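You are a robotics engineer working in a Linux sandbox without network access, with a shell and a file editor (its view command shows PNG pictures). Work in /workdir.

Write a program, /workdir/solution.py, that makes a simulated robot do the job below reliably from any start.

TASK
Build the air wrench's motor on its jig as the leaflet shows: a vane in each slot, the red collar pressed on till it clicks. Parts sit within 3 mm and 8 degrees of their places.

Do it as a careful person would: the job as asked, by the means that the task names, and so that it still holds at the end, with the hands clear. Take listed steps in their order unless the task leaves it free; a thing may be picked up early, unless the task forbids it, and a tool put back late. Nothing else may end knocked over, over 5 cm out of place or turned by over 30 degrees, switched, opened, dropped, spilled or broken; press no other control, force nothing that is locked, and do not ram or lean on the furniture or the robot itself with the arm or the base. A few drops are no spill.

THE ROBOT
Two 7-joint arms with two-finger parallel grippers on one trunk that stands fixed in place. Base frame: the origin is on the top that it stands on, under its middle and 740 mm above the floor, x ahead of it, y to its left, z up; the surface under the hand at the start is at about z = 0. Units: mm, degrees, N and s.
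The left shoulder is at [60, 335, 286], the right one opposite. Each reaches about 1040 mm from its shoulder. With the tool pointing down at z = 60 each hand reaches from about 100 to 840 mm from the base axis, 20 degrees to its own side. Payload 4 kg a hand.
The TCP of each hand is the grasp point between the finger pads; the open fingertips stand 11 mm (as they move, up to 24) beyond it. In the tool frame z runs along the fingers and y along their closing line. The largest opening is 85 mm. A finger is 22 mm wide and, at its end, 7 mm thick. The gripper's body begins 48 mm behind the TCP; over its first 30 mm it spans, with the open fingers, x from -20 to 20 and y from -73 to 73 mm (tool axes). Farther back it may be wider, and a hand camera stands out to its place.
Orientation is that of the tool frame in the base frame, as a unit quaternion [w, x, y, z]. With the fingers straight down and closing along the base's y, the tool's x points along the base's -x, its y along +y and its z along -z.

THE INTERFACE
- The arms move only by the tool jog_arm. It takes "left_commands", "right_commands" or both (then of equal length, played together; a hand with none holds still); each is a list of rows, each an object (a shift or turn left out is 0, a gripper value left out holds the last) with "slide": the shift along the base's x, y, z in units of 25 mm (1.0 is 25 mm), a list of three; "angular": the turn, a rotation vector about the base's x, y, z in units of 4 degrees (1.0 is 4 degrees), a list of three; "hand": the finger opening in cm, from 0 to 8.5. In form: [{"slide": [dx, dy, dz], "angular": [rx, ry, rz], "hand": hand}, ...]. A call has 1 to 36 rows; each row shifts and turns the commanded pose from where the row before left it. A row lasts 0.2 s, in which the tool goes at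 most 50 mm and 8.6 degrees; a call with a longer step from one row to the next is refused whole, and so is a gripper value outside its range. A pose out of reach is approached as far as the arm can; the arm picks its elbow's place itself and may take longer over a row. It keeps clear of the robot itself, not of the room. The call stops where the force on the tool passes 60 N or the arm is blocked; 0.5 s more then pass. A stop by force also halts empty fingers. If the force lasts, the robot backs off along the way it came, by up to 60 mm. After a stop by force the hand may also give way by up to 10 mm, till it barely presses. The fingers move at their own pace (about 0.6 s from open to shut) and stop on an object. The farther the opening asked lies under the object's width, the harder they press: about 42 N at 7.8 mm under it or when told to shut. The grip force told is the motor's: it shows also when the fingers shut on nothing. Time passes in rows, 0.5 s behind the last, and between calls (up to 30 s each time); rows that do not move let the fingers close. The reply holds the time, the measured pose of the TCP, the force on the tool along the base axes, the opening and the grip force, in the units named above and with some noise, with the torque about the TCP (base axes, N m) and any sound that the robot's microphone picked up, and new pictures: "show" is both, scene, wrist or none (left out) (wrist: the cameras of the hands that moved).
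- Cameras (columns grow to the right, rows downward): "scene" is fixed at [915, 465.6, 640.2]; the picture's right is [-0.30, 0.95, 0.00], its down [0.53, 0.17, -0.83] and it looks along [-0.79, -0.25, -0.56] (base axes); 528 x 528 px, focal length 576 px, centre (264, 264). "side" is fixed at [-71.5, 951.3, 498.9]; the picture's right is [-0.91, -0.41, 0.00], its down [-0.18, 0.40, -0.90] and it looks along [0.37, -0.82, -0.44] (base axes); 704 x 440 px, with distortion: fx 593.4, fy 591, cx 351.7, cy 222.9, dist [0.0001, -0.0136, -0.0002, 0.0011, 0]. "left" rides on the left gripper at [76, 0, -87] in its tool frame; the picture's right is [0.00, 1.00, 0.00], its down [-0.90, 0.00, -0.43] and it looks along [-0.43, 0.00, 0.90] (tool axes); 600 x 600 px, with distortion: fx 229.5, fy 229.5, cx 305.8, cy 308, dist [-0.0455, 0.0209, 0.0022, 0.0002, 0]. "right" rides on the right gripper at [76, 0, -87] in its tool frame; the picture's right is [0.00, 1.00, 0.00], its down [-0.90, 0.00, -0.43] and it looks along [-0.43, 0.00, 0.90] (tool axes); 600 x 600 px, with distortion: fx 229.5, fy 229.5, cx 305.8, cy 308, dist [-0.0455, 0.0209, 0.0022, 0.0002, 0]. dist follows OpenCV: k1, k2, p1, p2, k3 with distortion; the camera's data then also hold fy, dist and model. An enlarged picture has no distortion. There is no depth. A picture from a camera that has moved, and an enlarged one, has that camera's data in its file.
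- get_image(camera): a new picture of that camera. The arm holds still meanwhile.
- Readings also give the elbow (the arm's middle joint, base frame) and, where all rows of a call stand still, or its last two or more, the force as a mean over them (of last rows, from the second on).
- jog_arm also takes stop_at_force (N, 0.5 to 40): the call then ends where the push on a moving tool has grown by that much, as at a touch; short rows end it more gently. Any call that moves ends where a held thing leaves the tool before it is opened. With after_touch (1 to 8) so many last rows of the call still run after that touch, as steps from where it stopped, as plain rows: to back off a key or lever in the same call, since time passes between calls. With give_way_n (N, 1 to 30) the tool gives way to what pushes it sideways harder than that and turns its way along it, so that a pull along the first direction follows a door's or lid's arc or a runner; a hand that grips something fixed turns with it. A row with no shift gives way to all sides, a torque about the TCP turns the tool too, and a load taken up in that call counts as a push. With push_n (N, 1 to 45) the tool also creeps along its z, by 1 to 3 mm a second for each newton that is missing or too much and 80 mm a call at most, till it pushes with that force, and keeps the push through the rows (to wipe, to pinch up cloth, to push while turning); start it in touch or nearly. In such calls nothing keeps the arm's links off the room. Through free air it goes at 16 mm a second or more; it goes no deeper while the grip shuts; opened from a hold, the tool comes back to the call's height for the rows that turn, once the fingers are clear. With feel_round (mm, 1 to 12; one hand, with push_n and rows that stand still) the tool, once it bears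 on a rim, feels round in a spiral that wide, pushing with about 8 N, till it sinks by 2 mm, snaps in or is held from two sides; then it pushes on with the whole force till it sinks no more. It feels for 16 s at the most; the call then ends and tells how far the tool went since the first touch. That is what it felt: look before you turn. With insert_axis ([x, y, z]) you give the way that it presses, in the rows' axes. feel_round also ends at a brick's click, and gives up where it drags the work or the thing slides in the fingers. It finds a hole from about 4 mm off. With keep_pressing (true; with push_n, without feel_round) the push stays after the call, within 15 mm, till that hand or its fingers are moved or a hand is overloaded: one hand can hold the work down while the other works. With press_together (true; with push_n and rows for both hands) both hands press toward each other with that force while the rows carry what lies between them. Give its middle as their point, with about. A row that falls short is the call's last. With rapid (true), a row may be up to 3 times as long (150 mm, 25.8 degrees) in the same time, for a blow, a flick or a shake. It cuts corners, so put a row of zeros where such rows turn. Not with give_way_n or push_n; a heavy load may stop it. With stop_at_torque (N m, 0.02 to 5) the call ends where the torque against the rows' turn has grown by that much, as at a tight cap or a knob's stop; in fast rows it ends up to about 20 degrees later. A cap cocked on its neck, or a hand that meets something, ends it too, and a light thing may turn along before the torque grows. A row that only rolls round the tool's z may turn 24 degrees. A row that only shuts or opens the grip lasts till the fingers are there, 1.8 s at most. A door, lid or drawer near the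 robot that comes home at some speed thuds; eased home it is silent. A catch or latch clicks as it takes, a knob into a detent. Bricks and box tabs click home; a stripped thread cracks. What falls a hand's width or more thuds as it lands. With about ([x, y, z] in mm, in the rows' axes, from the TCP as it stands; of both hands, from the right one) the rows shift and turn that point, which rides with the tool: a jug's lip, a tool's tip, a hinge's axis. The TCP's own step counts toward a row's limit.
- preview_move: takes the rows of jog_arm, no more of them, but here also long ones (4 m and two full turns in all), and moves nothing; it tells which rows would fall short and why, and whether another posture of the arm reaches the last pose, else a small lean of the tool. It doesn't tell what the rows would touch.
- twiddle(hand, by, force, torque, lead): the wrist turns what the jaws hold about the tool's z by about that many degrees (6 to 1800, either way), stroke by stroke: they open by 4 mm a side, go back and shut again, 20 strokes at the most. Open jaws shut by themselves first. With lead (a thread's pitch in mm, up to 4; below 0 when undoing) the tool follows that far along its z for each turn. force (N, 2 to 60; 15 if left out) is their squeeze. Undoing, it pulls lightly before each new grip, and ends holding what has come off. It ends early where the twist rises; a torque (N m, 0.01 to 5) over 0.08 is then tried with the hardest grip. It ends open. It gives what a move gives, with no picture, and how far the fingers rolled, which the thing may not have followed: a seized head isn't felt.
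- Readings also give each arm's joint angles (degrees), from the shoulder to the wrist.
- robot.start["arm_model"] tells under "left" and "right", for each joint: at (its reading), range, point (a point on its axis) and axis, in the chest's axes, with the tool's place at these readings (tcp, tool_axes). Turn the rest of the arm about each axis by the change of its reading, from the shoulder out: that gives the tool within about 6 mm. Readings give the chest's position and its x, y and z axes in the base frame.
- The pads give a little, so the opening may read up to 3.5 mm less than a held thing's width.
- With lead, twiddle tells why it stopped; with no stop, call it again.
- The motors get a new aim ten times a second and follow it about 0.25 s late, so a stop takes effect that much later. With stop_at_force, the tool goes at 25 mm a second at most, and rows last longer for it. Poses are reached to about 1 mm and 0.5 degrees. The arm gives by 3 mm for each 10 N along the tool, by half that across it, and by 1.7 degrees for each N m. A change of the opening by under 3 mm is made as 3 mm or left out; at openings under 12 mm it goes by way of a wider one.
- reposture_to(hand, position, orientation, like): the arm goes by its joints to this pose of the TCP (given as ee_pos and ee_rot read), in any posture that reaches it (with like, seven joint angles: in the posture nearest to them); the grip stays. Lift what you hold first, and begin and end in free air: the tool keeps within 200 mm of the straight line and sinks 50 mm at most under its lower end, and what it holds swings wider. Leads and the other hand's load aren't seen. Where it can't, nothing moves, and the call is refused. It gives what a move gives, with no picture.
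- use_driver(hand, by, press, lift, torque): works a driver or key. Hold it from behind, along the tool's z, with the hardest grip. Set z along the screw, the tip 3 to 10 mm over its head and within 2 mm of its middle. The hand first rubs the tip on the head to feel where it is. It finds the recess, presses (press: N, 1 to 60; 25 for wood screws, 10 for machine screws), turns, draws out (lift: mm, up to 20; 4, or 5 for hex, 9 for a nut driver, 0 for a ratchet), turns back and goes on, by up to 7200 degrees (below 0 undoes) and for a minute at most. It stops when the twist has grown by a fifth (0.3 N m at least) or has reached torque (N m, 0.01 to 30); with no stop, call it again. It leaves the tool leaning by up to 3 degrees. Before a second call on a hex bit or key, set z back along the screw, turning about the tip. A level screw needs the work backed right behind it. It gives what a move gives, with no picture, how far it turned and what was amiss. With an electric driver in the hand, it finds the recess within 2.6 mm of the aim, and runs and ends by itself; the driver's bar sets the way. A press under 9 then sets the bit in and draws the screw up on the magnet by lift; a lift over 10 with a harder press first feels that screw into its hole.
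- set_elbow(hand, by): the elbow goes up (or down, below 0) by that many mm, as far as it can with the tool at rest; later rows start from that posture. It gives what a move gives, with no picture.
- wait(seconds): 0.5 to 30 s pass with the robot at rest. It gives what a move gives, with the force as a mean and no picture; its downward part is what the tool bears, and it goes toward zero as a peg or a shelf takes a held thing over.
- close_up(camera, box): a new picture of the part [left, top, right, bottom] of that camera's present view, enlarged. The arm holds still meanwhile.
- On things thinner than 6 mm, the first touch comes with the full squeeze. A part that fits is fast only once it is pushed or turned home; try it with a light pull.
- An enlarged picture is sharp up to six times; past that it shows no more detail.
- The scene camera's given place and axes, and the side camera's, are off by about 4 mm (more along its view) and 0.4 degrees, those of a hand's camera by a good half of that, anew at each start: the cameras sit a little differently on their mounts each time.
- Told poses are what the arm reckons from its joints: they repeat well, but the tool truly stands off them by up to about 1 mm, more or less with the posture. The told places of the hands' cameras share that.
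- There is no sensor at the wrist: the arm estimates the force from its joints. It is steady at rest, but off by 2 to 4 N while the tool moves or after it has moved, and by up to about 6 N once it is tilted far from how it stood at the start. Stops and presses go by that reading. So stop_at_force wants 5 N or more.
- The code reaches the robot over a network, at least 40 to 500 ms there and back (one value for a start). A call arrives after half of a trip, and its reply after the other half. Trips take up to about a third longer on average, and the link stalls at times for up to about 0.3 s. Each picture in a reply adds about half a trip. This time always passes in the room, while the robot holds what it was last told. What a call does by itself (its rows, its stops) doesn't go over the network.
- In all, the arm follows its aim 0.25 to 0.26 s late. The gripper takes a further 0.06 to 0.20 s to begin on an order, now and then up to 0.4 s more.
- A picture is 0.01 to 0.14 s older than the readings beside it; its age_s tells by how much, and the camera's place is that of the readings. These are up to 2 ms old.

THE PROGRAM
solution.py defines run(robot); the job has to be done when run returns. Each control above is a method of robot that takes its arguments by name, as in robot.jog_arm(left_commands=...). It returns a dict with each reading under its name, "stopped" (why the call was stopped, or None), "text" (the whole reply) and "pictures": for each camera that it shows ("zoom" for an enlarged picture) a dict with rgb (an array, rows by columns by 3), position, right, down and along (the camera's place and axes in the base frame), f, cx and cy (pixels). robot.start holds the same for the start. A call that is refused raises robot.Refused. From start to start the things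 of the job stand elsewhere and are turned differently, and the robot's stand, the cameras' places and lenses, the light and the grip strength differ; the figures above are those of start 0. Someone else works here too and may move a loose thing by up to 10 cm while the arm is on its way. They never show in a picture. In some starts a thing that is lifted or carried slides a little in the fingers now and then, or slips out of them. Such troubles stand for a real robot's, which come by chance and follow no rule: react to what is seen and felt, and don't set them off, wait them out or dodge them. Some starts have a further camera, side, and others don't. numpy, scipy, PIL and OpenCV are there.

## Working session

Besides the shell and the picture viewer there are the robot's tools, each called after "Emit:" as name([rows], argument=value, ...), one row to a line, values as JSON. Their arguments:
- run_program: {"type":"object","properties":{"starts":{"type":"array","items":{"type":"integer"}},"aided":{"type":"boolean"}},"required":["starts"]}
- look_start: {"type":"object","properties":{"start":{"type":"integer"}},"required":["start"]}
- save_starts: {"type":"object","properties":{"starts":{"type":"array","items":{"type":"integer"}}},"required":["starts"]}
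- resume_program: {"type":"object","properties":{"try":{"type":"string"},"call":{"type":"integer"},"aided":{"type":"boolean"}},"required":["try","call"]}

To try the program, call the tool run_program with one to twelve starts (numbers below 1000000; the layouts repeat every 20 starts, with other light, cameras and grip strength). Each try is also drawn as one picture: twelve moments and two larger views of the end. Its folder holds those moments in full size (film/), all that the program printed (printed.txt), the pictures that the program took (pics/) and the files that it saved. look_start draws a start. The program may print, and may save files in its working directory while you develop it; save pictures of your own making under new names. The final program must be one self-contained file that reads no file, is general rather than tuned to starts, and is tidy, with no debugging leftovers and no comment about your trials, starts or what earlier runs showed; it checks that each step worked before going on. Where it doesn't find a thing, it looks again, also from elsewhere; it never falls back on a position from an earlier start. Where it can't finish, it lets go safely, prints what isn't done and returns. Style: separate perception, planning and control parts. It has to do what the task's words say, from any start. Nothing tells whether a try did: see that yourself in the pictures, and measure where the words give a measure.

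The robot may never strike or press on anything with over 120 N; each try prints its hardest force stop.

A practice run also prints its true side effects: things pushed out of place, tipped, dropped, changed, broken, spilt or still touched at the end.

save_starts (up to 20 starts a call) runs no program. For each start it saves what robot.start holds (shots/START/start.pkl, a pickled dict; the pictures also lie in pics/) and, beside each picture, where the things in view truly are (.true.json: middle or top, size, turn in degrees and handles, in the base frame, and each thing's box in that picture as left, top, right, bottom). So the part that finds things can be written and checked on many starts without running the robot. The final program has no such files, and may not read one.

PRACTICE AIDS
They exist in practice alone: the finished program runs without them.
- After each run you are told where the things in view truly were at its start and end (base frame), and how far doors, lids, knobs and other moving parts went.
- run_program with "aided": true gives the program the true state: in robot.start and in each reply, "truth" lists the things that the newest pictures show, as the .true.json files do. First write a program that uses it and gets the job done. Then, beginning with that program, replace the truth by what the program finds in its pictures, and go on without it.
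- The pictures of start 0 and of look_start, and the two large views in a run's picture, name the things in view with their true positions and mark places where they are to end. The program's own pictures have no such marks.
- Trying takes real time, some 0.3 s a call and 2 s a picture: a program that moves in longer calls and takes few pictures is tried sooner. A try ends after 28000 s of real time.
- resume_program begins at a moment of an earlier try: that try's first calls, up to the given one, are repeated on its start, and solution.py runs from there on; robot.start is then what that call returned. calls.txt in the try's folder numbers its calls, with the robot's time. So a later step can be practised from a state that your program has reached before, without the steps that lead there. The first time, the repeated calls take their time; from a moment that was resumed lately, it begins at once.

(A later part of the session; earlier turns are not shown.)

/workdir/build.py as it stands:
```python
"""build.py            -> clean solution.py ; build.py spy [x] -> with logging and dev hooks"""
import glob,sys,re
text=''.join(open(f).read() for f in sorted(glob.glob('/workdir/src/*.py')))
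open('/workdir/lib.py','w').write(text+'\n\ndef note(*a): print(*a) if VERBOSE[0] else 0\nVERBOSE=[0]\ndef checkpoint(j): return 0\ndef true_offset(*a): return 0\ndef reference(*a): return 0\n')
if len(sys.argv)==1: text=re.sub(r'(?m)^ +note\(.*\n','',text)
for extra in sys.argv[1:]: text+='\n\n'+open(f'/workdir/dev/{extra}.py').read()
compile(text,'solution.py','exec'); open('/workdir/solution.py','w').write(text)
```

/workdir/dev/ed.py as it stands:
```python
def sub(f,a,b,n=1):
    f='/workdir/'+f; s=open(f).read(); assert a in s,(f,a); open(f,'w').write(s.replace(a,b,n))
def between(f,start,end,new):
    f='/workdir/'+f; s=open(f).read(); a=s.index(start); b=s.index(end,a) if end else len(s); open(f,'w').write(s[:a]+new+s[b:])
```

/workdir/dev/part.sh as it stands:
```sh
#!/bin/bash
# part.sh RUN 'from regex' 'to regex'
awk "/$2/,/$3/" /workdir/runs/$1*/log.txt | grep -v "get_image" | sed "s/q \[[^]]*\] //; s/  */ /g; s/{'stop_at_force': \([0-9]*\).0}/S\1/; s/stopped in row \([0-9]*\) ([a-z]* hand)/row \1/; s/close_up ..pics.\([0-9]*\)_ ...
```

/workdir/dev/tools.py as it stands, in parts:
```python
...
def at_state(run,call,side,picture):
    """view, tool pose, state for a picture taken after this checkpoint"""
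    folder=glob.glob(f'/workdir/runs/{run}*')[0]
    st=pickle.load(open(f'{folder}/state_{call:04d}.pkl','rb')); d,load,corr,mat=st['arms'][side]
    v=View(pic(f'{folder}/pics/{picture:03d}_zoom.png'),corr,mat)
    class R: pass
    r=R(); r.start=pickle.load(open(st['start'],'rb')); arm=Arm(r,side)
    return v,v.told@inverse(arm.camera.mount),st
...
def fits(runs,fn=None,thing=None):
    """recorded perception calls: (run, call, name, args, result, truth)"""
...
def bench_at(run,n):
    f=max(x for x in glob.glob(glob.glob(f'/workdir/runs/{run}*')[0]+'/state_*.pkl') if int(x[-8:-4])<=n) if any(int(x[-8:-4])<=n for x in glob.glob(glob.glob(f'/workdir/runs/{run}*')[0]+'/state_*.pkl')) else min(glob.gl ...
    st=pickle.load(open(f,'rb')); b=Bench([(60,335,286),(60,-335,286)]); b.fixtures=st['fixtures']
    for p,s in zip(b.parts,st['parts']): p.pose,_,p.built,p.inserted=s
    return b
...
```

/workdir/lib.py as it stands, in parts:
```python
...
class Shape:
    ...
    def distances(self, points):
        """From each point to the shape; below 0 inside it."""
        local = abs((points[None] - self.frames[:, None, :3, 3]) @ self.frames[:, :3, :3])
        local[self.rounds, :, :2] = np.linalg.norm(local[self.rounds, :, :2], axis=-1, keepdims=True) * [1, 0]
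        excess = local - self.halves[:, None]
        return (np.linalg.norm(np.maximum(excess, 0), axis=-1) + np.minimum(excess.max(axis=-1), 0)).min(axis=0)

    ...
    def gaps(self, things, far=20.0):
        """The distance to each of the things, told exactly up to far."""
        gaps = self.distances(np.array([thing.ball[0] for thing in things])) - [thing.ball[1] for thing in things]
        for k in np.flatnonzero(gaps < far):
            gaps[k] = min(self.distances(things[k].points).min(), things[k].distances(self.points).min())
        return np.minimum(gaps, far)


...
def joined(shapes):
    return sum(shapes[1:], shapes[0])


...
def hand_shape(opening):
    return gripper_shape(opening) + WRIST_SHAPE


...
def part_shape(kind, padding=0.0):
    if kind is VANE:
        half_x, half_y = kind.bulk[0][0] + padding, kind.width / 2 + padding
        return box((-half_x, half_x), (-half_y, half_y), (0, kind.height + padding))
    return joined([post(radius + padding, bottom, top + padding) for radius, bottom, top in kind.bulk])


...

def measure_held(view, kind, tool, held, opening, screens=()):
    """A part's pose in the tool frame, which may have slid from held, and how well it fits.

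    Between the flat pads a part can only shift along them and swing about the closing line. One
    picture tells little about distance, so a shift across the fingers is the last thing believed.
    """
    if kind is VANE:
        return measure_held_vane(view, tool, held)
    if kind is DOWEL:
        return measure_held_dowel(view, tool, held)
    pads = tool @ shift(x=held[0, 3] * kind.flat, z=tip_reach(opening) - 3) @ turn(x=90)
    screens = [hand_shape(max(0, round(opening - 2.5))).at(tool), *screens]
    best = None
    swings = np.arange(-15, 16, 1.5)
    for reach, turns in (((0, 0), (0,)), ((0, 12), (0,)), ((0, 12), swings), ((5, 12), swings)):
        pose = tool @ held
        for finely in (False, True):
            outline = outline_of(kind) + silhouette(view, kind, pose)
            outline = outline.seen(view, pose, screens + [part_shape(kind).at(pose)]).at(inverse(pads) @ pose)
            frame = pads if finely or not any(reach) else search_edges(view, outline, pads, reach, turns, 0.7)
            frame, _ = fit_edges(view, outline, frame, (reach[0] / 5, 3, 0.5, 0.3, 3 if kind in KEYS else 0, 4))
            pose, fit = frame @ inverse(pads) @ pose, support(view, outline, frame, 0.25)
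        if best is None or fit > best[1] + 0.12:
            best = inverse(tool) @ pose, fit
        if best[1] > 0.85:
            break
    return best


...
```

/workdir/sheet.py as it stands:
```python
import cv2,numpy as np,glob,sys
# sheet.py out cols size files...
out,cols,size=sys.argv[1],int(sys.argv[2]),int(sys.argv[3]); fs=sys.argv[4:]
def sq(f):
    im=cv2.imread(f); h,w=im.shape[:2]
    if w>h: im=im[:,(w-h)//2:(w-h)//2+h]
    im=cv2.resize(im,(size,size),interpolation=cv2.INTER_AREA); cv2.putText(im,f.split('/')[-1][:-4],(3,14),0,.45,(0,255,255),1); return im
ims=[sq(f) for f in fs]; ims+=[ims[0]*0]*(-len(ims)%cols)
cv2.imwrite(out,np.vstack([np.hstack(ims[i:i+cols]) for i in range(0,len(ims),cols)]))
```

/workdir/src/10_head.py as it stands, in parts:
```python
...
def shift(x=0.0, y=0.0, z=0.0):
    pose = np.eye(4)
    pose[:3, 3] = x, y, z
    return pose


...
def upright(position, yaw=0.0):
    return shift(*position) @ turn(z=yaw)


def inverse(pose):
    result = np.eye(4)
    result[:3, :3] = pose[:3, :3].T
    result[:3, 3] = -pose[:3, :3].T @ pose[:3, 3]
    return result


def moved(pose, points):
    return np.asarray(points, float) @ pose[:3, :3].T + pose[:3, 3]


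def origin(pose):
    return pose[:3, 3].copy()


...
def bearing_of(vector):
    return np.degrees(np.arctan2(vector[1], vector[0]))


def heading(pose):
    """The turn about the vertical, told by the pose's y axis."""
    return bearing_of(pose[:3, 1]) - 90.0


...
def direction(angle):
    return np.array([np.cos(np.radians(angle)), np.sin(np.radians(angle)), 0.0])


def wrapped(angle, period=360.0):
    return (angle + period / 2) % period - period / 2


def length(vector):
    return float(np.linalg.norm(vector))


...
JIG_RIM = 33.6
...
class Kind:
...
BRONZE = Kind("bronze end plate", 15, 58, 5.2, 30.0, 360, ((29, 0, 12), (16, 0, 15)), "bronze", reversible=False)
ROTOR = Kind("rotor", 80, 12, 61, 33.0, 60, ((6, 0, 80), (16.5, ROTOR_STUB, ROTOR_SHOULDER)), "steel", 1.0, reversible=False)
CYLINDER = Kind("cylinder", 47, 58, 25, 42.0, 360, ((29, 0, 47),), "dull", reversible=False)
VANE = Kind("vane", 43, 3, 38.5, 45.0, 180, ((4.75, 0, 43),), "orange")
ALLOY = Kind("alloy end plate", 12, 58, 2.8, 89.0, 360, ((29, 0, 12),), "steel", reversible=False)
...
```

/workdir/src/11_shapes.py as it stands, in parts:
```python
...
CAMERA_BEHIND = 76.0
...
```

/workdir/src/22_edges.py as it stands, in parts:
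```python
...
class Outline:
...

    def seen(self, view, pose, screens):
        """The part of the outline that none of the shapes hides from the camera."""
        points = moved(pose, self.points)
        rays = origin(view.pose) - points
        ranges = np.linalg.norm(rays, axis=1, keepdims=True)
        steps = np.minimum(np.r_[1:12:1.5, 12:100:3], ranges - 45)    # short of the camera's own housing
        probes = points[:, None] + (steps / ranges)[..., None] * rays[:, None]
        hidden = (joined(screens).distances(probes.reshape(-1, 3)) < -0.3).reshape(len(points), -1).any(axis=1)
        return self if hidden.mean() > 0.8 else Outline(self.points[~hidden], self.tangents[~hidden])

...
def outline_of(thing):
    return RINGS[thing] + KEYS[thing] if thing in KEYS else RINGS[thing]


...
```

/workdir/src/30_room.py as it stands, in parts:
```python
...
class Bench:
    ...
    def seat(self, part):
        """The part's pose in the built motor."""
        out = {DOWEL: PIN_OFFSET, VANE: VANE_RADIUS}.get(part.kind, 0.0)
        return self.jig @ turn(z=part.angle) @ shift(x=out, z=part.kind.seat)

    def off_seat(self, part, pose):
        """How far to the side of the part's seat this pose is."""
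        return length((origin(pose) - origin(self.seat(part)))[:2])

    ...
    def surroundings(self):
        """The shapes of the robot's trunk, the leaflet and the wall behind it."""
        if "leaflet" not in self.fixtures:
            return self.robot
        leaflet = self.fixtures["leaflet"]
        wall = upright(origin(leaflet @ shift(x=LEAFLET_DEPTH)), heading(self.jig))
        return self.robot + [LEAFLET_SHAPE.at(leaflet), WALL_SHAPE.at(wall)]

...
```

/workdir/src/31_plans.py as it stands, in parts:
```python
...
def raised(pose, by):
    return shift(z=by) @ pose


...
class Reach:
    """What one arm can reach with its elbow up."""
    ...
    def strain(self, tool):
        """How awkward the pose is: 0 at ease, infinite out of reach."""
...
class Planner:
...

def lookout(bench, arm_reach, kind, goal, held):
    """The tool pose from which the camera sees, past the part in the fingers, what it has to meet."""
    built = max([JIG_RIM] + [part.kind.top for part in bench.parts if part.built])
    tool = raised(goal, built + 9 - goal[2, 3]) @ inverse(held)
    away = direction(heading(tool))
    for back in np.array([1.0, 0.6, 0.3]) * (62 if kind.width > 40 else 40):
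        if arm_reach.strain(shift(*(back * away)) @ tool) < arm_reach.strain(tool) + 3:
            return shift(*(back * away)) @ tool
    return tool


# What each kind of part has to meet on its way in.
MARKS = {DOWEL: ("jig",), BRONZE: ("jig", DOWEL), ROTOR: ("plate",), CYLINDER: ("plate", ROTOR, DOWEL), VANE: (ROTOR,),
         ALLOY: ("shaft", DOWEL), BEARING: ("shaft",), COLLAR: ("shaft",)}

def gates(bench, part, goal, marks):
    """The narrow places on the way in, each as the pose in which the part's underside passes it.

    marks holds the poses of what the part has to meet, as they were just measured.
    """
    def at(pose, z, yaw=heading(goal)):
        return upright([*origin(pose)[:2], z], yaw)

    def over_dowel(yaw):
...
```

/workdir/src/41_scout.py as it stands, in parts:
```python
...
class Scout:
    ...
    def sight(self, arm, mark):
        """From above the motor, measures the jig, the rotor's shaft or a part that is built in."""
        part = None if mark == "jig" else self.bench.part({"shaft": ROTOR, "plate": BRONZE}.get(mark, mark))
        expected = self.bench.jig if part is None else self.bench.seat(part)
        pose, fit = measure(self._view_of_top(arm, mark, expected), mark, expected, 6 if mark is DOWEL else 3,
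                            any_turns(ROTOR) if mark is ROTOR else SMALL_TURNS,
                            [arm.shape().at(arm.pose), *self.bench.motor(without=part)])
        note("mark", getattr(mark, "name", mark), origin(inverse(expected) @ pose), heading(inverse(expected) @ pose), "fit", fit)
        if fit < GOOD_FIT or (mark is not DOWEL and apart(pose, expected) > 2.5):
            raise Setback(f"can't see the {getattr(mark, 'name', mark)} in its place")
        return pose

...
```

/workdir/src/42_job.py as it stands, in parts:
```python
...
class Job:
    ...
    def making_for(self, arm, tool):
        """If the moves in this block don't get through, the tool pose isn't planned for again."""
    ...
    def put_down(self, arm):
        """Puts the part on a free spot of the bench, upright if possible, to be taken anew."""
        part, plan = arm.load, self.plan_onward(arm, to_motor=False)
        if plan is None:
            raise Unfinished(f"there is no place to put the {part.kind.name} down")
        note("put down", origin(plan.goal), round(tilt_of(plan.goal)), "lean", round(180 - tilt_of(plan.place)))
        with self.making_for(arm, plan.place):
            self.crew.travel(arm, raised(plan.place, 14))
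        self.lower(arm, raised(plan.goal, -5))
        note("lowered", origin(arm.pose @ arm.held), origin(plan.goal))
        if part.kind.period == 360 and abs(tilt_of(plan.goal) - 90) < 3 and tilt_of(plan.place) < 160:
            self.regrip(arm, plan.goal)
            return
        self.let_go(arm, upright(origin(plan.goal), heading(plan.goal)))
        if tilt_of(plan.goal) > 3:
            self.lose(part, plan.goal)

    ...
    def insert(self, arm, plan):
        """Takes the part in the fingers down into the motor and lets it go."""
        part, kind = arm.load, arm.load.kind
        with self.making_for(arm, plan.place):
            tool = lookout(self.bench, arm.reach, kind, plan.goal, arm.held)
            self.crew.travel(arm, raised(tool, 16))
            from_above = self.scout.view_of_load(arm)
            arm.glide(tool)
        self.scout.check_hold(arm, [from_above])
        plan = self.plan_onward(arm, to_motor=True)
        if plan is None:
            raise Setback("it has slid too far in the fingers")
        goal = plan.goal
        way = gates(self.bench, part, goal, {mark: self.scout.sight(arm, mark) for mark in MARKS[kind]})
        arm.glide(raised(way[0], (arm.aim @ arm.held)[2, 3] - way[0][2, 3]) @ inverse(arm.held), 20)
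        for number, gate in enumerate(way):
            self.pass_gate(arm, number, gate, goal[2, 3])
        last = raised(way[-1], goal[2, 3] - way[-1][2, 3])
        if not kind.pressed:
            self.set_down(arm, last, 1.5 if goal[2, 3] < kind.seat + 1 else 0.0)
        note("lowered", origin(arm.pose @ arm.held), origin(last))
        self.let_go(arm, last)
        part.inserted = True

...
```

```bash
cd /workdir && python3 sheet.py v/a.png 4 450 runs/050_start4/pics/{210,212,213,221,227,228,229,230}_zoom.png; W=170 dev/part.sh 050_start4 '== cylinder 0.0 @189' '== vane' | grep  '^mark\|^hold\|^seat' ;  for r in 8 11; do grep -h -B14 -A8 "fingers didn't" runs/050_start$r/log.txt | grep -v 'get_image\|set_elbow\|close_up' | sed "s/q \[[^]]*\] //; s/  */ /g;s/ cpu.*//" | cut -c1-170; echo; done
```

```text
hold [-10.99 0.59 47.08] moved [-1.46 0.06 0.1 ] [ 0.1 -1.19 -0.87] fit 0.98 true ([0.1, 0.0, -0.4], 1) tilt 1.28
mark plate [ 0.23 -0.75 0. ] 0.0 fit 0.98
mark rotor [-0.54 -0.84 0. ] -0.5 fit 0.97
mark dowel [ 0.67 -1.12 0. ] 0.0 fit 1.0
hold [-10.79 0.66 47.09] moved [0.2 0.07 0.01] [0.05 0.37 0.12] fit 0.88 true ([0.4, -0.3, -0.6], 0) tilt 0.23
hold [-10.67 0.38 47.48] moved [ 0.12 -0.28 0.39] [0.25 0.23 0.63] fit 0.74 true ([0.4, -0.3, -0.9], 0) tilt 0.61
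hold [-9.91 0.58 47.31] moved [ 0.77 0.2 -0.17] [-1.04 1.44 1.75] fit 0.86 true ([-0.7, 0.3, -0.8], 1) tilt 1.49
hold [-9.86 0.66 46.66] moved [ 0.04 0.08 -0.65] [ 1.02 0.05 -1.96] fit 0.86 true ([-0.3, 0.1, -0.7], 0) tilt 2.14
seat [ 0.27 -0.85 0.59] [ 0.2 0.13 -1.62] fit 0.99 colours 0.95
 #340 t555.7 r n5 [311.2, 250.0, 155.8] F [0.4, 0.6, -1.2] g 0.1 w 11.9 
 #342 t560.0 r n16 [276.3, 250.3, 154.7] F [0.9, 0.5, -0.2] g 0.0 w 11.9 
seat [-0.38 -0.09 0. ] [0. 0. 1.21] fit 0.96 colours 0.83
== vane -150 @343
plan right 7.5 lean 0 0 width 3 17.0 goal [283.92 254.37 51.8 ] 0
 #345 t563.2 r n8 1.7 [247.5, -2.5, 152.8] F [1.4, 0.6, -0.5] g 0.1 w 16.8 
 #346 t564.3 r n2 [247.1, -2.3, 89.3] F [0.3, 0.7, -1.0] g 0.2 w 16.8 
confirm [249.5 -9.93 8. ] -269.43 was [247.19 -10.13 8. ] 89.79 fit 1.0 colours 1.0
 #349 t566.8 r n4 [249.6, -2.0, 81.3] F [1.2, 1.1, -1.5] g 0.1 w 16.8 
 #350 t568.5 r n5 {'stop_at_force': 7.0} [249.6, -2.0, 71.4] F [-0.1, 0.6, -0.4] g 0.1 w 16.8 
 #351 t569.9 r n1 0.0 [250.0, -1.1, 73.8] F [-0.5, -0.3, 4.8] g 23.2 w 0.0 
 #352 t571.5 r n1 1.7 [249.9, -1.2, 73.9] F [-0.3, 0.2, -0.3] g 0.1 w 16.8 
SETBACK the fingers didn't close on it
== vane -150 @352
 #354 t574.2 r n8 [234.1, -35.6, 210.5] F [1.1, 1.1, -1.2] g 0.1 w 16.8 
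 #355 t575.8 r n1 8.5 [234.1, -35.5, 210.1] F [0.8, 0.8, -1.3] g 0.0 w 85.1 
hunches []
suspects [('vane', [249.0, -12.0, 20.0])]
 #358 t578.7 r n4 [245.0, -159.1, 150.1] F [0.2, 0.2, -0.4] g 0.0 w 85.1 

 #329 t530.4 r n7 [409.8, -15.2, 149.6] F [-0.8, 0.5, -0.5] g 0.1 w 85.2 
 #332 t533.3 r n6 [203.1, -55.2, 149.8] F [-0.8, 0.2, 0.2] g 0.2 w 85.2 
inspect vane [377.73 -79.11 0. ] -> [376.66 -78.88 1.5 ] axis [-0.49 -0.87 0. ] fit 0.84 true ([0.3, -1.1, 0.5], 90)
plan right 4.2 lean 35 55 width 9.5 23.5 goal [375.57 -79.45 0. ] 0
 #335 t541.5 r n7 2.35 [382.4, -69.3, 142.9] F [-0.2, 1.1, -0.1] g 0.1 w 23.3 
 #336 t542.9 r n3 [382.0, -68.7, 42.1] F [-0.1, 0.3, -0.5] g 0.1 w 23.3 
 #338 t544.7 r n4 [382.6, -68.4, 34.8] F [0.9, 1.2, 0.4] g 0.0 w 23.3 
 #339 t547.1 r n8 {'stop_at_force': 7.0} [382.5, -68.3, 26.4] F [0.4, -0.3, 4.7] g 0.2 w 23.3 
touch False at -0.9 advance 0.34
 #340 t548.1 r n1 [382.5, -68.3, 26.4] F [1.0, 0.1, 0.8] g 0.1 w 23.3 
 #341 t549.4 r n1 0.0 [382.4, -68.3, 26.3] F [1.4, 0.1, -0.2] g 31.1 w 0.0 
 #342 t550.8 r n1 2.35 [382.6, -68.2, 26.4] F [1.1, -0.3, -0.2] g 0.0 w 24.0 
SETBACK the fingers didn't close on it
== vane -90 @342
 #344 t554.0 r n11 [339.8, -113.2, 209.6] F [0.2, 1.7, 0.4] g 0.1 w 24.0 
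 #345 t555.4 r n1 8.5 [340.6, -113.1, 209.7] F [-0.2, 1.0, 0.4] g 0.0 w 85.2 
suspects [('vane', [327.0, -145.0, -0.0])]
 #348 t560.0 r n12 [289.0, -204.6, 149.9] F [-1.5, 0.3, 0.4] g 0.0 w 85.2 
 #351 t563.0 r n7 [397.6, -16.7, 149.3] F [-1.4, -0.6, -0.7] g 0.1 w 85.2 
```

View /workdir/v/a.png

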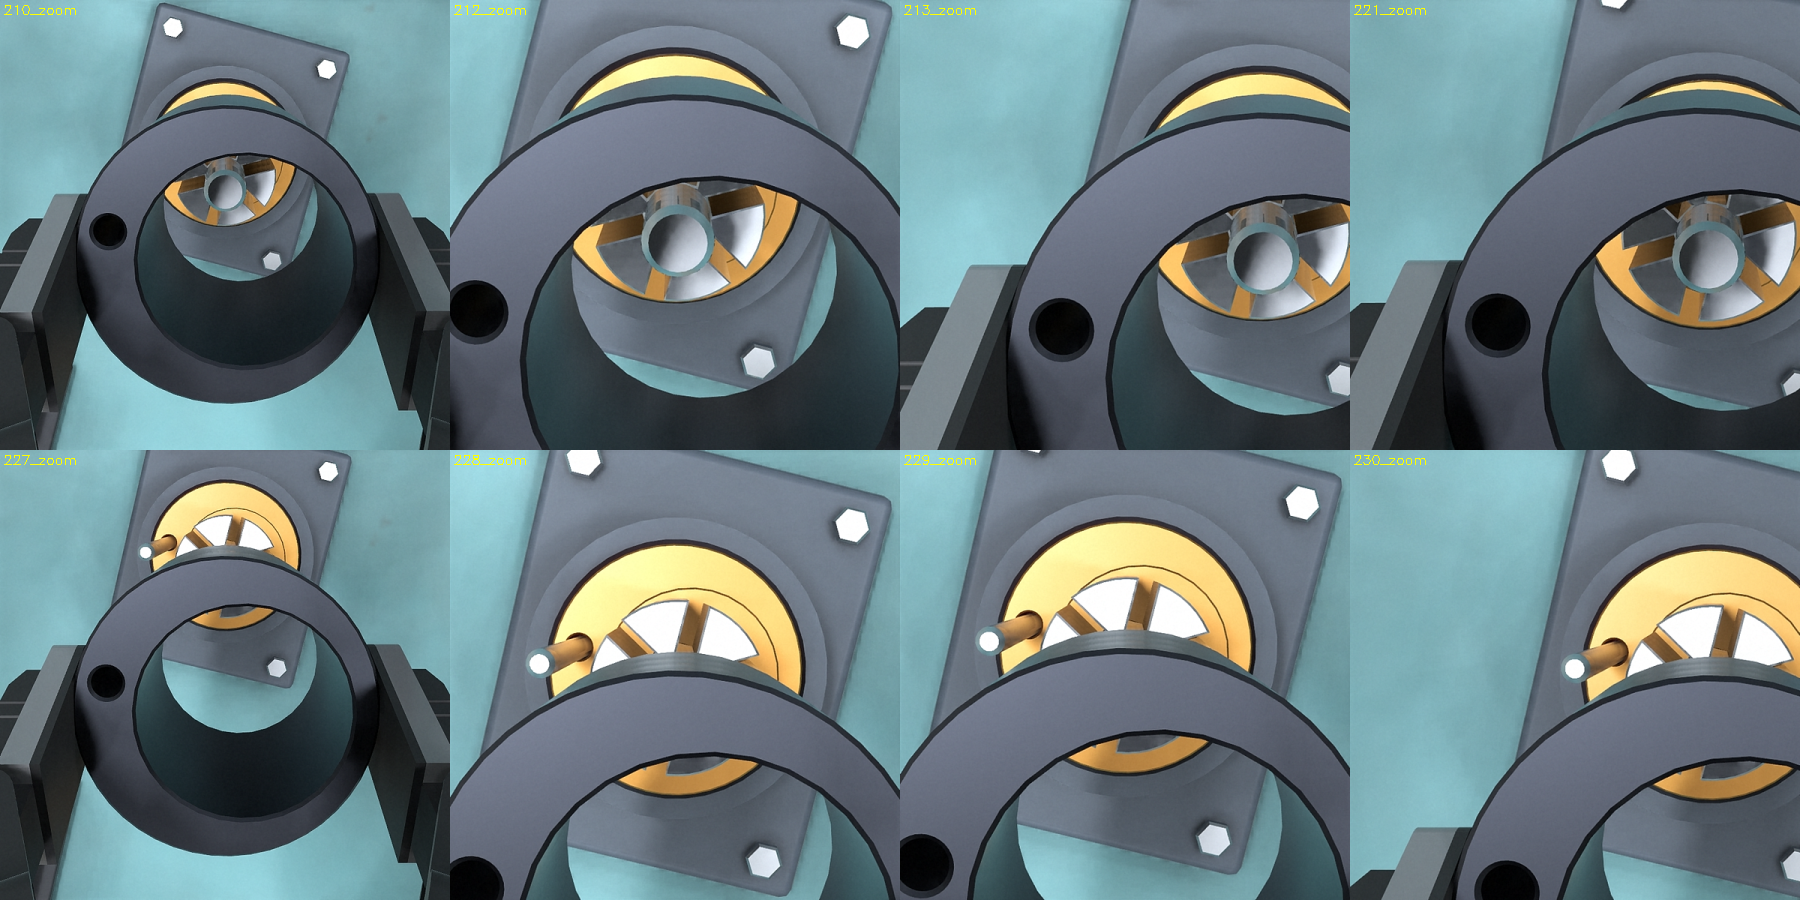

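```bash
cd /workdir && cat > dev/vane_grip.py <<'E'
import re,glob,sys,numpy as np
num=lambda s:[float(x) for x in re.findall(r'-?\d+\.?\d*',s)]
for f in sorted(sum((glob.glob(f'/workdir/runs/{g}*/log.txt') for g in sys.argv[1:]),[])):
    out=''; vane=False
    for l in open(f):
        if l.startswith('== '): vane=l.startswith('== vane')
        if not vane: continue
        if ' n1 0.0 [' in l: out+=' | z%.1f w%.1f'%(num(l.split('[')[1])[2],num(l.split(' w ')[1])[0])
        if l.startswith('hold'): out+=' d%.1f'%(43-(num(l)[2]-23.6))
        if l.startswith('SETBACK'): out+=' '+l.split()[2].upper()
    print(f.split('/')[-2],out)
E
python3 dev/vane_grip.py 049 050 051 052 053; grep -n "def tip_reach" -A5 src/11_shapes.py
```

```text
049_start0  d3.2 d5.0 d4.4 d4.5 d3.0 d4.1
049_start2  d3.6 d2.5 d3.2 d4.3 d3.6 d3.8
050_start1  d2.9 d3.8 d3.0 d3.8 d3.3 d5.0
050_start11  d4.3 d2.8 d3.9 SLIPPED FINGERS SLIPPED d3.7 d2.8 d4.4
050_start3  d3.9 d4.7 d3.8 d3.5 d4.8 d3.8
050_start4  d3.6 d4.1 d3.2 d3.2 d4.9 d3.4
050_start7  d3.4 SLIPPED ISN'T d2.8 d3.8 d2.1 SLIPPED SLIPPED d3.5 d2.6 d3.9
050_start8  d3.5 d3.9 d2.8 d3.2 d3.5 SLIPPED FINGERS d2.6 SLIPPED
051_start1  d2.7 d3.2 d3.4 d4.2
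052_start1  d3.7 d3.0
053_start1  d3.0 d3.8 d2.7 d3.1 d3.5 d4.0
81:def tip_reach(opening):
82-    """How far the fingertips stand beyond the TCP: they swing on links of fixed length."""
83-    return np.sqrt(57.15 ** 2 - (opening / 2 - 4.9) ** 2) - 32.5
84-
85-
86-WRIST_SHAPE = (box((54, 98), (-23, 23), (-112, -65)) + box((-61, 60), (-25, 25), (-122, -84))    # the camera and its bracket
```

```bash
cd /workdir && grep -n "CAMERA_BEHIND" src/1*.py && sed -n 22,310p src/31_plans.py | grep -n "VANE" | head -20; python3 - <<'E'
import sys; sys.path.insert(0,'dev')
from ed import *
sub('src/10_head.py','Kind("vane", 43, 3, 38.5,','Kind("vane", 43, 3, 36,')
sub('src/22_edges.py','''    def seen(self, view, pose, screens):
        """The part of the outline that none of the shapes hides from the camera."""
        points = moved(pose, self.points)
        rays = origin(view.pose) - points
''','''    def hidden(self, eye, pose, screens):
        """For each point, whether one of the shapes hides it from a camera at eye."""
        points = moved(pose, self.points)
        rays = eye - points
''')
sub('src/22_edges.py','''        hidden = (joined(screens).distances(probes.reshape(-1, 3)) < -0.3).reshape(len(points), -1).any(axis=1)
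''','''        return (joined(screens).distances(probes.reshape(-1, 3)) < -0.3).reshape(len(points), -1).any(axis=1)

    def seen(self, view, pose, screens):
        """The part of the outline that none of the shapes hides from the camera."""
        hidden = self.hidden(origin(view.pose), pose, screens)
''')
s=open('src/31_plans.py').read()
a=s.index('def lookout('); b=s.index('# What each kind of part has to meet'); c=s.index('def gates(')
s=s[:a]+s[b:c]+'''def lookouts(bench, reach, kind, goal, held):
    """Tool poses from which the camera sees, past the part in the fingers, what it has to meet; the best first."""
    built = max([JIG_RIM] + [part.kind.top for part in bench.parts if part.built])
    above, body = raised(goal, built + 9 - goal[2, 3]) @ inverse(held), hand_shape(kind.width) + part_shape(kind).at(held)

    def cost(tool):
        hidden = max(outline_of(mark).hidden(moved(tool, CAMERA_PLACE), bench.mark(mark)[1], [body]).mean() for mark in MARKS[kind])
        tight = body.at(tool).gaps(bench.surroundings()).min() < 3
        return reach.strain(tool) + 60 * max(0.0, hidden - 0.6) + 100 * tight

    backs = np.array([1.0, 1.25, 0.7, 0.3]) * (62 if kind.width > 40 else 40)
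    tools = [shift(*(back * direction(heading(above) + aside))) @ above for aside in (0, 40, -40) for back in backs]
    return [tools[number] for number in np.argsort([cost(tool) + np.sqrt(2 * number) for number, tool in enumerate(tools)])]


'''+s[c:]
open('src/31_plans.py','w').write(s)
sub('src/30_room.py','''    def off_seat(''','''    def mark(self, name):
        """For the jig or a feature of the motor, the part that it belongs to and the pose that it should have."""
        part = None if name == "jig" else self.part({"shaft": ROTOR, "plate": BRONZE}.get(name, name))
        return part, self.jig if part is None else self.seat(part)

    def off_seat(''')
sub('src/41_scout.py','''        part = None if mark == "jig" else self.bench.part({"shaft": ROTOR, "plate": BRONZE}.get(mark, mark))
        expected = self.bench.jig if part is None else self.bench.seat(part)
''','''        part, expected = self.bench.mark(mark)
''')
sub('src/42_job.py','''        with self.making_for(arm, plan.place):
            tool = lookout(self.bench, arm.reach, kind, plan.goal, arm.held)
''','''        tool = lookouts(self.bench, arm.reach, kind, plan.goal, arm.held)[self.misses["look"] % 4]
        self.misses["look"] += 1
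        with self.making_for(arm, plan.place):
''')
sub('src/42_job.py','''for mark in MARKS[kind]})
''','''for mark in MARKS[kind]})
        self.misses["look"] -= 1
''')
E
grep -n "CAMERA_BEHIND =" -B2 -A2 src/*.py
```

```text
src/11_shapes.py:78:CAMERA_BEHIND = 76.0
75:    for spin in range(0, 360, 180 if kind is VANE else 15):
81:            for offset in {VANE: (8.0, -8.0), BRONZE: (corner,) if lean else (4.0, -4.0)}.get(kind, (corner,)):
90:    slim, level = kind in (DOWEL, VANE), abs(pose[2, 2]) > 0.995
91:    width = kind.width if kind is VANE and abs(pose[2, 1]) < abs(pose[2, 0]) else 2 * max(kind.bulk)[0]
104:    if kind in (VANE, CYLINDER) and abs(tilt_of(pose) - 90) < 20:
138:    lifts = {VANE: (6.8, 9.5, 13, 18, 25, 28.5, 32), BEARING: (6.4, 8, 10)}.get(kind, (0.0, 2.5))
139:    return [((2 if kind is VANE else 5) * (lift - lifts[0]), raised(bench.seat(part) @ turn(z=spin), lift))
219:        behind = kind is VANE and tool[:2, 0] @ (origin(goal) - origin(self.bench.jig))[:2] < 0
src/11_shapes.py-76-FINGER_HALF_WIDTH = 11.0
src/11_shapes.py-77-WRIST_BEHIND = 309.5
src/11_shapes.py:78:CAMERA_BEHIND = 76.0
src/11_shapes.py-79-
src/11_shapes.py-80-
```

```bash
cd /workdir && sed -n 22,310p src/31_plans.py
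```

```text
def wrist_of(tool):
    return tool[:3, 3] - WRIST_BEHIND * tool[:3, 2]


class Reach:
    """What one arm can reach with its elbow up."""
    UPPER_ARM, FOREARM = 420.8, 314.4
    NEAREST, FARTHEST = 254.0, 722.0    # from the shoulder to the wrist

    def __init__(self, shoulder):
        self.shoulder = np.asarray(shoulder, float)
        # The arm keeps this far from the trunk's pole and from the other arm's base.
        self.columns = ((np.zeros(2), 105.0), (self.shoulder[:2] * [1, -1], 140.0))

    def azimuth(self, tool):
        return bearing_of(wrist_of(tool) - self.shoulder)

    def roll(self, tool):
        """The tool's turn against the arm; the last joint can't take it through 0."""
        return (heading(tool) - self.azimuth(tool)) % 360

    def _slopes(self, tool):
        """How steeply the upper arm and the forearm rise, in radians."""
        to_wrist = wrist_of(tool) - self.shoulder
        span, upper, fore = length(to_wrist), self.UPPER_ARM, self.FOREARM
        cosines = np.array([upper ** 2 + span ** 2 - fore ** 2, fore ** 2 + span ** 2 - upper ** 2]) / [upper, fore]
        return np.arcsin(to_wrist[2] / span) + np.arccos(np.clip(cosines / (2 * span), -1, 1)) * [1, -1]

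    def elbow_height(self, tool):
        return self.shoulder[2] + self.UPPER_ARM * np.sin(self._slopes(tool)[0])

    def joints(self, tool):
        """About the joint angles of the plain posture for this pose."""
        upper, fore = np.degrees(self._slopes(tool))
        sense = -np.sign(self.shoulder[1])
        return [sense * self.azimuth(tool), 90 - upper, 0, upper - fore, 0, 90 + fore, sense * (self.roll(tool) - 180)]

    def strain(self, tool):
        """How awkward the pose is: 0 at ease, infinite out of reach."""
        to_wrist = wrist_of(tool) - self.shoulder
        span, roll, azimuth = length(to_wrist), abs(self.roll(tool) - 180), bearing_of(to_wrist)
        lean = 180 - tilt_of(tool)
        if not self.NEAREST < span < self.FARTHEST or roll > 158 or abs(azimuth) > 140 or length(to_wrist[:2]) < 150 or lean > 72:
            return np.inf
        spare = np.inf
        for column, room in self.columns:
            offset = column - self.shoulder[:2]
            share = np.clip(offset @ to_wrist[:2] / (to_wrist[:2] @ to_wrist[:2]), 0, 1)
            spare = min(spare, length(offset - share * to_wrist[:2]) - room)
        slope = self._slopes(tool)[1]
        forearm = np.cos(slope) * direction(azimuth) + [0, 0, np.sin(slope)]
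        flex = np.degrees(np.arccos(np.clip(forearm @ tool[:3, 2], -1, 1)))
        if flex > 110 or spare < 0:
            return np.inf
        excess = [(340 - span) / 55, (span - 620) / 70, (roll - 105) / 35, (abs(azimuth) - 85) / 35, (flex - 95) / 12,
                  (25 - spare) / 12, (lean - 35) / 15]
        return float(np.sum(np.maximum(excess, 0) ** 2))


@dataclass
class Grasp:
    pose: np.ndarray    # the part's pose; a reversible part has two
    held: np.ndarray    # its pose in the tool frame
    width: float
    dislike: float = 0.0

    @cached_property
    def tool(self):
        return self.pose @ inverse(self.held)


def upright_grasps(kind, pose):
    for spin in range(0, 360, 180 if kind is VANE else 15):
        # With its hole on the closing line, a part can't swing in the fingers if it misses the dowel.
        swing = 5 * abs(direction(spin)[0]) if kind.period == 360 else 0.0
        for lean in (0, 10, -10, 20, -20, 30, -30):
            # A leaning hand takes a flat part with the low corners of its fingers.
            corner = 6.0 * np.sign(lean) if kind.flat else 0.0
            for offset in {VANE: (8.0, -8.0), BRONZE: (corner,) if lean else (4.0, -4.0)}.get(kind, (corner,)):
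                height = kind.tips + FINGER_HALF_WIDTH * abs(np.sin(np.radians(lean)))
                tool = turn(z=spin) @ pointing_down([offset, 0, height], 0, lean) @ shift(z=-tip_reach(kind.width))
                yield Grasp(pose, inverse(tool), kind.width, swing + 4 * (lean != 0) + abs(lean) / 5 + (lean / 15) ** 2)


def fallen_grasps(kind, pose):
    """The fingers come down on either side of the part's axis. They lean along it, so that they
    can stand it up by leaning the other way. A slim part they may also turn as they shut."""
    slim, level = kind in (DOWEL, VANE), abs(pose[2, 2]) > 0.995
    width = kind.width if kind is VANE and abs(pose[2, 1]) < abs(pose[2, 0]) else 2 * max(kind.bulk)[0]
    ways = (pose, kind.turned_over(pose))[:1 + kind.reversible]
    attitudes = [(0, lean) for lean in (0, 10, -10, 25, -25, 35, -35, 45, -45, 55, -55, -65)]
    attitudes += [(skew, lean) for skew in (22, -22) for lean in (0, 12, -12, -25) if slim]
    for way, share, (skew, lean) in product(ways, (0.8, 0.65, 0.5, 0.92) if slim else (0.5,), attitudes):
        point = moved(way, [0, 0, share * kind.height])
        way = shift(*point) @ turn(z=skew) @ shift(*-point) @ way
        deepest = min(5.0 if slim or kind.flat else 9.0, point[2] - 0.8)
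        for spin, sink in product(range(0, 360, 30 if level else 180), {deepest, min(deepest, 1.6), min(deepest, 0.7)}):
            # The pads' lowest corner goes below the axis.
            corner = pointing_down(point - [0, 0, sink], bearing_of(way[:3, 2]) + spin, lean)
            tool = corner @ shift(x=-FINGER_HALF_WIDTH * np.sign(lean), z=-tip_reach(width))
            yield Grasp(way, inverse(tool) @ way, width, deepest - sink + abs(skew) / 3 + 40 * (share - 0.72) ** 2 + 3 * (share > 0.9))
    if kind in (VANE, CYLINDER) and abs(tilt_of(pose) - 90) < 20:
        # Where there is no room beside the part, its ends will do to move it.
        x, y, z = kind.middle(pose)
        tips = [x, y, max(z - 9, part_shape(kind).at(pose).bottom + 0.8)]
        for spin, aside in product((90, 270), (0, 9, -9, 12, -12)):
            tool = pointing_down(tips, bearing_of(pose[:3, 2]) + spin) @ shift(x=aside, z=-tip_reach(kind.height))
            yield Grasp(pose, inverse(tool) @ pose, kind.height, 3 + (aside / 7) ** 2)


def hover_over(kind, grasp, opening):
    """The tool pose straight above the grasp from which the part is last looked at."""
    top = part_shape(kind).at(grasp.pose).points[:, 2].max()
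    return raised(grasp.tool, top + HOVER - hand_shape(opening).at(grasp.tool).bottom)


def crowding(tool, openings, things, least=1.2):
    """How tight it is for the hand: 0 in the open, infinite with less than the least gap."""
    hands = [hand_shape(opening).at(tool) for opening in openings]
    if min(hand.bottom for hand in hands) < min(least, 0.5) or WRIST_SHAPE.at(tool).bottom < 6:
        return np.inf
    gaps = np.min([hand.gaps(things) for hand in hands], axis=0)
    return np.inf if gaps.min() < least else float(np.sum(4 * np.exp(-gaps[gaps < 20] / 4)))


def effort(reach, tool):
    """The strain of the pose and of the way up from it."""
    return max(reach.strain(tool), reach.strain(raised(tool, 70)))


def seat_goals(bench, part):
    """The poses in which a part may be let go into the motor, with how little they are liked."""
    kind = part.kind
    # The fingers can't follow a vane into its slot or the bearing into its recess; beside the
    # dowel they have to stay higher still. These parts slide down the rest of the way.
    lifts = {VANE: (6.8, 9.5, 13, 18, 25, 28.5, 32), BEARING: (6.4, 8, 10)}.get(kind, (0.0, 2.5))
    return [((2 if kind is VANE else 5) * (lift - lifts[0]), raised(bench.seat(part) @ turn(z=spin), lift))
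            for lift in lifts for spin in np.arange(0, 360, kind.period or 15)]


def free_spots(bench, part, reaches, count=3):
    """Places on the bench with room around them, with how little they are liked."""
    things, spots, chosen = bench.things(without=part), [], []
    for x in range(-160, 161, 40):
        for y in range(-280, 281, 40):
            spot = bench.jig @ shift(x, y)
            room = post(35, 0, 60).at(spot).gaps(things, far=60).min()
            ease = min(reach.strain(pointing_down([*origin(spot)[:2], 40], reach.azimuth(spot) + 180)) for reach in reaches.values())
            if room > 20 and ease < 1:
                spots.append(((60 - room) / 8 + np.hypot(x, y) / 200 + apart(spot, part.pose) / 200 + 3 * ease, spot))
    for dislike, spot in sorted(spots, key=lambda each: each[0]):
        if len(chosen) < count and all(apart(spot, other) > 70 for _, other in chosen):
            chosen.append((dislike, spot))
    return chosen


def resting_goals(kind, pose, closing, spots):
    """Poses in which a part may be put down to be taken anew, with how little they are liked.

    The part is turned about the closing line of the fingers: best till it is upright, else till it will tip
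    upright by itself, else onto its side, else not at all. An upright one is turned as it will be built in.
    """
    axis, tilt = pose[:3, 2], tilt_of(pose)
    signed = np.degrees(np.arctan2(np.cross([0, 0, 1], axis) @ closing, axis[2]))
    tipping = [end for end in (20, 45, 68) if end < max(tilt - 15, 50)] if kind.flat else [15] * (kind is CYLINDER)
    ends = [(0.0, 0.0)] * (kind is not DOWEL) + [(8 + end / 6, end * sense) for end in tipping for sense in (1, -1)]
    if tilt > (120 if kind.flat else 3) or kind is DOWEL:
        ends += [(28.0, 90.0), (28.0, -90.0)]
    if tilt > 120 and kind.period == 360:
        ends += [(50.0, 180.0)]
    for dislike, end in ends if abs(axis @ closing) < 0.7 else [(25.0, signed)]:
        turned = turn(*((end - signed) * closing)) @ pose
        turned = upright([0, 0, 0], -heading(turned)) @ shift(*-kind.middle(turned)) @ turned
        turned = raised(turned, -part_shape(kind).at(turned).bottom)
        for spot_dislike, spot in spots:
            for spin in range(-180, 180, 30):
                askew = abs(spin) / 15 if kind.period == 360 and tilt < 3 else 0.0
                yield dislike + spot_dislike + askew, spot @ turn(z=spin) @ turned


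@dataclass
class Transfer:
    """One way to take a part and bring it to a goal."""
    cost: float
    side: str
    grasp: Grasp
    opening: float      # of the fingers as they come down
    goal: np.ndarray    # the part's pose where it is let go

    @property
    def place(self):
        return self.goal @ inverse(self.grasp.held)


class Planner:
    """Finds the best way to take a part and to let it go again."""

    def __init__(self, bench, part, reaches, busy_side, shunned):
        """shunned lists the tool poses that have proved bad, each with its arm's side."""
        self.bench, self.part, self.reaches, self.busy_side, self.shunned = bench, part, reaches, busy_side, shunned
        self.things, self._crowdings = bench.things(without=part), {}

    def _effort(self, side, tool):
        if any(side == other and apart(tool, bad) < 40 and angle_between(tool, bad) < 22 for other, bad in self.shunned):
            return np.inf
        return effort(self.reaches[side], tool)

    def _crowding(self, tool, openings, least):
        key = (np.round(tool, 1) + 0.0).tobytes(), openings, least
        if key not in self._crowdings:
            self._crowdings[key] = crowding(tool, openings, self.things, least)
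        return self._crowdings[key]

    def _blindness(self, tool, goal):
        """How badly the camera sees what the part has to meet: best from high up, and a slot from outside."""
        kind, lowered = self.part.kind, np.degrees(np.arcsin(np.clip(-tool[2, 0], 0, 1)))
        behind = kind is VANE and tool[:2, 0] @ (origin(goal) - origin(self.bench.jig))[:2] < 0
        return np.inf if lowered > 18 and kind is not DOWEL else lowered / 4 + 3 * behind

    def _starts(self):
        """Transfers without a goal: the ways to take the part, best first."""
        part, starts = self.part, []
        for grasp in (fallen_grasps if part.fallen else upright_grasps)(part.kind, part.pose):
            costs = {side: self._effort(side, grasp.tool) + grasp.dislike + 2.0 * (side != self.busy_side) for side in self.reaches}
            for gap in APPROACH_GAPS if min(costs.values()) < np.inf else ():
                tight = self._crowding(grasp.tool, (grasp.width, grasp.width + gap), 0.3 if part.fallen else 1.2)
                if tight < np.inf:
                    starts += [Transfer(cost + tight + APPROACH_GAPS[0] - gap, side, grasp, grasp.width + gap, None)
                               for side, cost in costs.items() if cost < np.inf]
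                    break
        return sorted(starts, key=lambda start: start.cost)

    def _best(self, starts, goals_for, in_hand, sighted=False):
        """The best transfer that begins in one of these ways, or None."""
        best, bound = None, np.inf
        for start in starts:
            reach, grasp = self.reaches[start.side], start.grasp
            for dislike, goal in sorted(goals_for(grasp), key=lambda each: each[0]) if start.cost < bound else ():
                if start.cost + dislike >= bound:
                    break
                place = goal @ inverse(grasp.held)
                cost = (start.cost + dislike + self._effort(start.side, place) + (self._blindness(place, goal) if sighted else 0)
                        + abs(reach.roll(place) - reach.roll(grasp.tool)) / (60 if in_hand else 200))
                if cost < bound:
                    cost += self._crowding(place, (grasp.width, grasp.width + RELEASE_GAP), -0.5 if in_hand else 1.2)
                if cost < bound:
                    best, bound = Transfer(cost, start.side, grasp, start.opening, goal), cost
        return best

    def _to_motor(self, starts, in_hand):
        goals = seat_goals(self.bench, self.part)
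        return self._best(starts, lambda grasp: goals, in_hand, sighted=True)

    def _to_bench(self, starts, in_hand):
        spots = free_spots(self.bench, self.part, self.reaches)
        return self._best(starts, lambda grasp: resting_goals(self.part.kind, grasp.pose, grasp.tool[:3, 1], spots), in_hand)

    def from_bench(self):
        """The best way to take the part; if possible it leads straight into the motor."""
        starts = self._starts()
        direct = not self.part.fallen or self.part.kind is DOWEL    # the dowel can't be stood up on the bench
        return (self._to_motor(starts, False) if direct else None) or self._to_bench(starts, False)

    def from_hand(self, grasp, to_motor):
        """The best way on for a part that is in the fingers of the busy arm."""
        starts = [Transfer(0.0, self.busy_side, grasp, grasp.width, None)]
        return self._to_motor(starts, True) if to_motor else self._to_bench(starts, True)

    def shove(self):
        """The best push of a fallen part into the open with shut fingers: the arm's side and two tool poses, or None."""
        part, found = self.part, []
        shape, middle = part_shape(part.kind).at(part.pose), part.kind.middle(part.pose)
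        tightest = min(shape.gaps(self.things).min(), 0.0) - 1.5
        for spin, far, aside, flank in product(range(0, 360, 45), (30, 70, 110), (0, 10, -10), (90, -90)):
            bearing = bearing_of(part.pose[:3, 2]) + spin
            way = direction(bearing)
            behind = middle + (((shape.points - middle) @ way).min() - 16) * way
            start = pointing_down([*behind[:2], shape.bottom + 1 + tip_reach(0)], bearing + flank) @ shift(x=aside)
            steps = [shift(*(each * way)) for each in np.linspace(0, far, far // 15 + 1)]
            tight = max(self._crowding(step @ start, (0,), 0.3) for step in steps)
            if tight < np.inf and all(shape.at(step).gaps(self.things).min() > tightest for step in steps):
                room = np.minimum(joined(self.things).distances(shape.at(steps[-1]).points), 20).mean()
                found += [(tight / 2 + far / 25 - room + max(self._effort(side, start), effort(reach, steps[-1] @ start)),
                           side, start, steps[-1] @ start) for side, reach in self.reaches.items()]
        best = min(found, key=lambda each: each[0], default=(np.inf,))
        return best[1:] if best[0] < np.inf else None
```

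```bash
cd /workdir && python3 - <<'E'
import sys; sys.path.insert(0,'dev')
from ed import *
sub('src/31_plans.py','(6.8, 9.5, 13, 18, 25, 28.5, 32)','(6.8, 8, 9.3, 12, 15.5, 20.5, 25, 27.5, 30, 32)')
sub('src/11_shapes.py','CAMERA_BEHIND = 76.0\n','CAMERA_BEHIND = 76.0\nCAMERA_PLACE = (CAMERA_BEHIND, 0.0, -87.0)\n')
E
python3 build.py spy && cat > dev/look_test.py <<'E'
import sys; sys.path.insert(0,'/workdir/dev')
from tools import *
for run,n,name,args,res,tr in fits(sys.argv[1],'measure_held'):
    view,kind,tool,held,opening,screens=args
    if len(view.takes)<2: continue
    b=bench_at(run,n); part=next(p for p in b.parts if not p.built)
    if part.kind is not kind or (kind is VANE and b.parts.index(part)>4): continue
    side='left' if [l for l in open(glob.glob(f'/workdir/runs/{run}')[0]+'/log.txt') if l.startswith(f'  #{n-1} ')][0].split()[2]=='l' else 'right'
    reach=Reach((60,335 if side=='left' else -335,286))
    goal=upright(origin(b.seat(part)),heading(tool@held)); t=time.time()
    L=lookouts(b,reach,kind,goal,held); above=goal@inverse(held); body=hand_shape(kind.width)+part_shape(kind).at(held)
    print(run[4:],kind.name[:5],'%.2fs'%(time.time()-t),' | '.join('%.0f@%.0f s%.0f h%.1f'%(length((origin(l)-origin(above))[:2]),wrapped(bearing_of(origin(l)-origin(above))-heading(above)),reach.strain(l),max(outline_of(m).hidden(moved(l,CAMERA_PLACE),b.mark(m)[1],[body]).mean() for m in MARKS[kind])) for l in L[:4]))
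E
python3 dev/look_test.py '050_start[48]'
```

```text
start4 dowel 0.14s 40@0 s0 h0.0 | 50@0 s0 h0.0 | 28@0 s0 h0.0 | 12@0 s0 h0.0
start4 bronz 0.17s 19@0 s4 h0.0 | 19@-40 s2 h0.0 | 62@-40 s4 h0.0 | 43@-40 s3 h0.0
start4 rotor 0.09s 40@0 s0 h0.0 | 50@0 s0 h0.0 | 28@0 s0 h0.0 | 12@0 s0 h0.0
start4 cylin 0.19s 19@-40 s3 h0.0 | 19@0 s6 h0.0 | 62@-40 s5 h0.0 | 43@-40 s4 h0.0
start4 cylin 0.19s 19@-40 s5 h0.0 | 78@-40 s6 h0.0 | 62@-40 s6 h0.0 | 43@-40 s6 h0.0
start4 cylin 0.19s 19@-40 s3 h0.0 | 19@0 s5 h0.0 | 62@-40 s4 h0.0 | 43@-40 s4 h0.0
start4 vane 0.11s 40@0 s0 h0.0 | 50@0 s0 h0.0 | 28@-0 s0 h0.0 | 12@0 s0 h0.0
start4 alloy 0.04s 62@0 s2 h0.0 | 19@0 s1 h0.0 | 43@0 s1 h0.0 | 77@0 s2 h0.0
start4 beari 0.04s 40@0 s1 h0.0 | 50@0 s1 h0.0 | 28@0 s0 h0.0 | 12@0 s0 h0.0
start4 colla 0.04s 40@0 s1 h0.0 | 50@0 s1 h0.0 | 28@0 s0 h0.0 | 12@0 s0 h0.0
start8 dowel 0.11s 40@0 s1 h0.0 | 28@0 s1 h0.0 | 50@0 s1 h0.0 | 12@0 s0 h0.0
start8 bronz 0.13s 62@0 s0 h0.0 | 78@0 s0 h0.0 | 43@0 s0 h0.0 | 19@-0 s0 h0.0
start8 rotor 0.08s 40@0 s0 h0.0 | 50@0 s1 h0.0 | 28@0 s0 h0.0 | 12@0 s0 h0.0
start8 cylin 0.14s 62@0 s0 h0.0 | 77@-0 s0 h0.0 | 43@0 s0 h0.0 | 19@0 s0 h0.0
start8 vane 0.08s 40@-0 s1 h0.0 | 50@0 s1 h0.0 | 28@0 s0 h0.0 | 12@0 s0 h0.0
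start8 alloy 0.04s 62@0 s0 h0.0 | 78@0 s0 h0.0 | 43@0 s0 h0.0 | 19@0 s0 h0.0
start8 beari 0.03s 40@-0 s0 h0.0 | 50@0 s0 h0.0 | 28@-0 s0 h0.0 | 12@-0 s0 h0.0
start8 colla 0.03s 40@0 s0 h0.0 | 50@0 s0 h0.0 | 28@0 s0 h0.0 | 12@0 s0 h0.0
```

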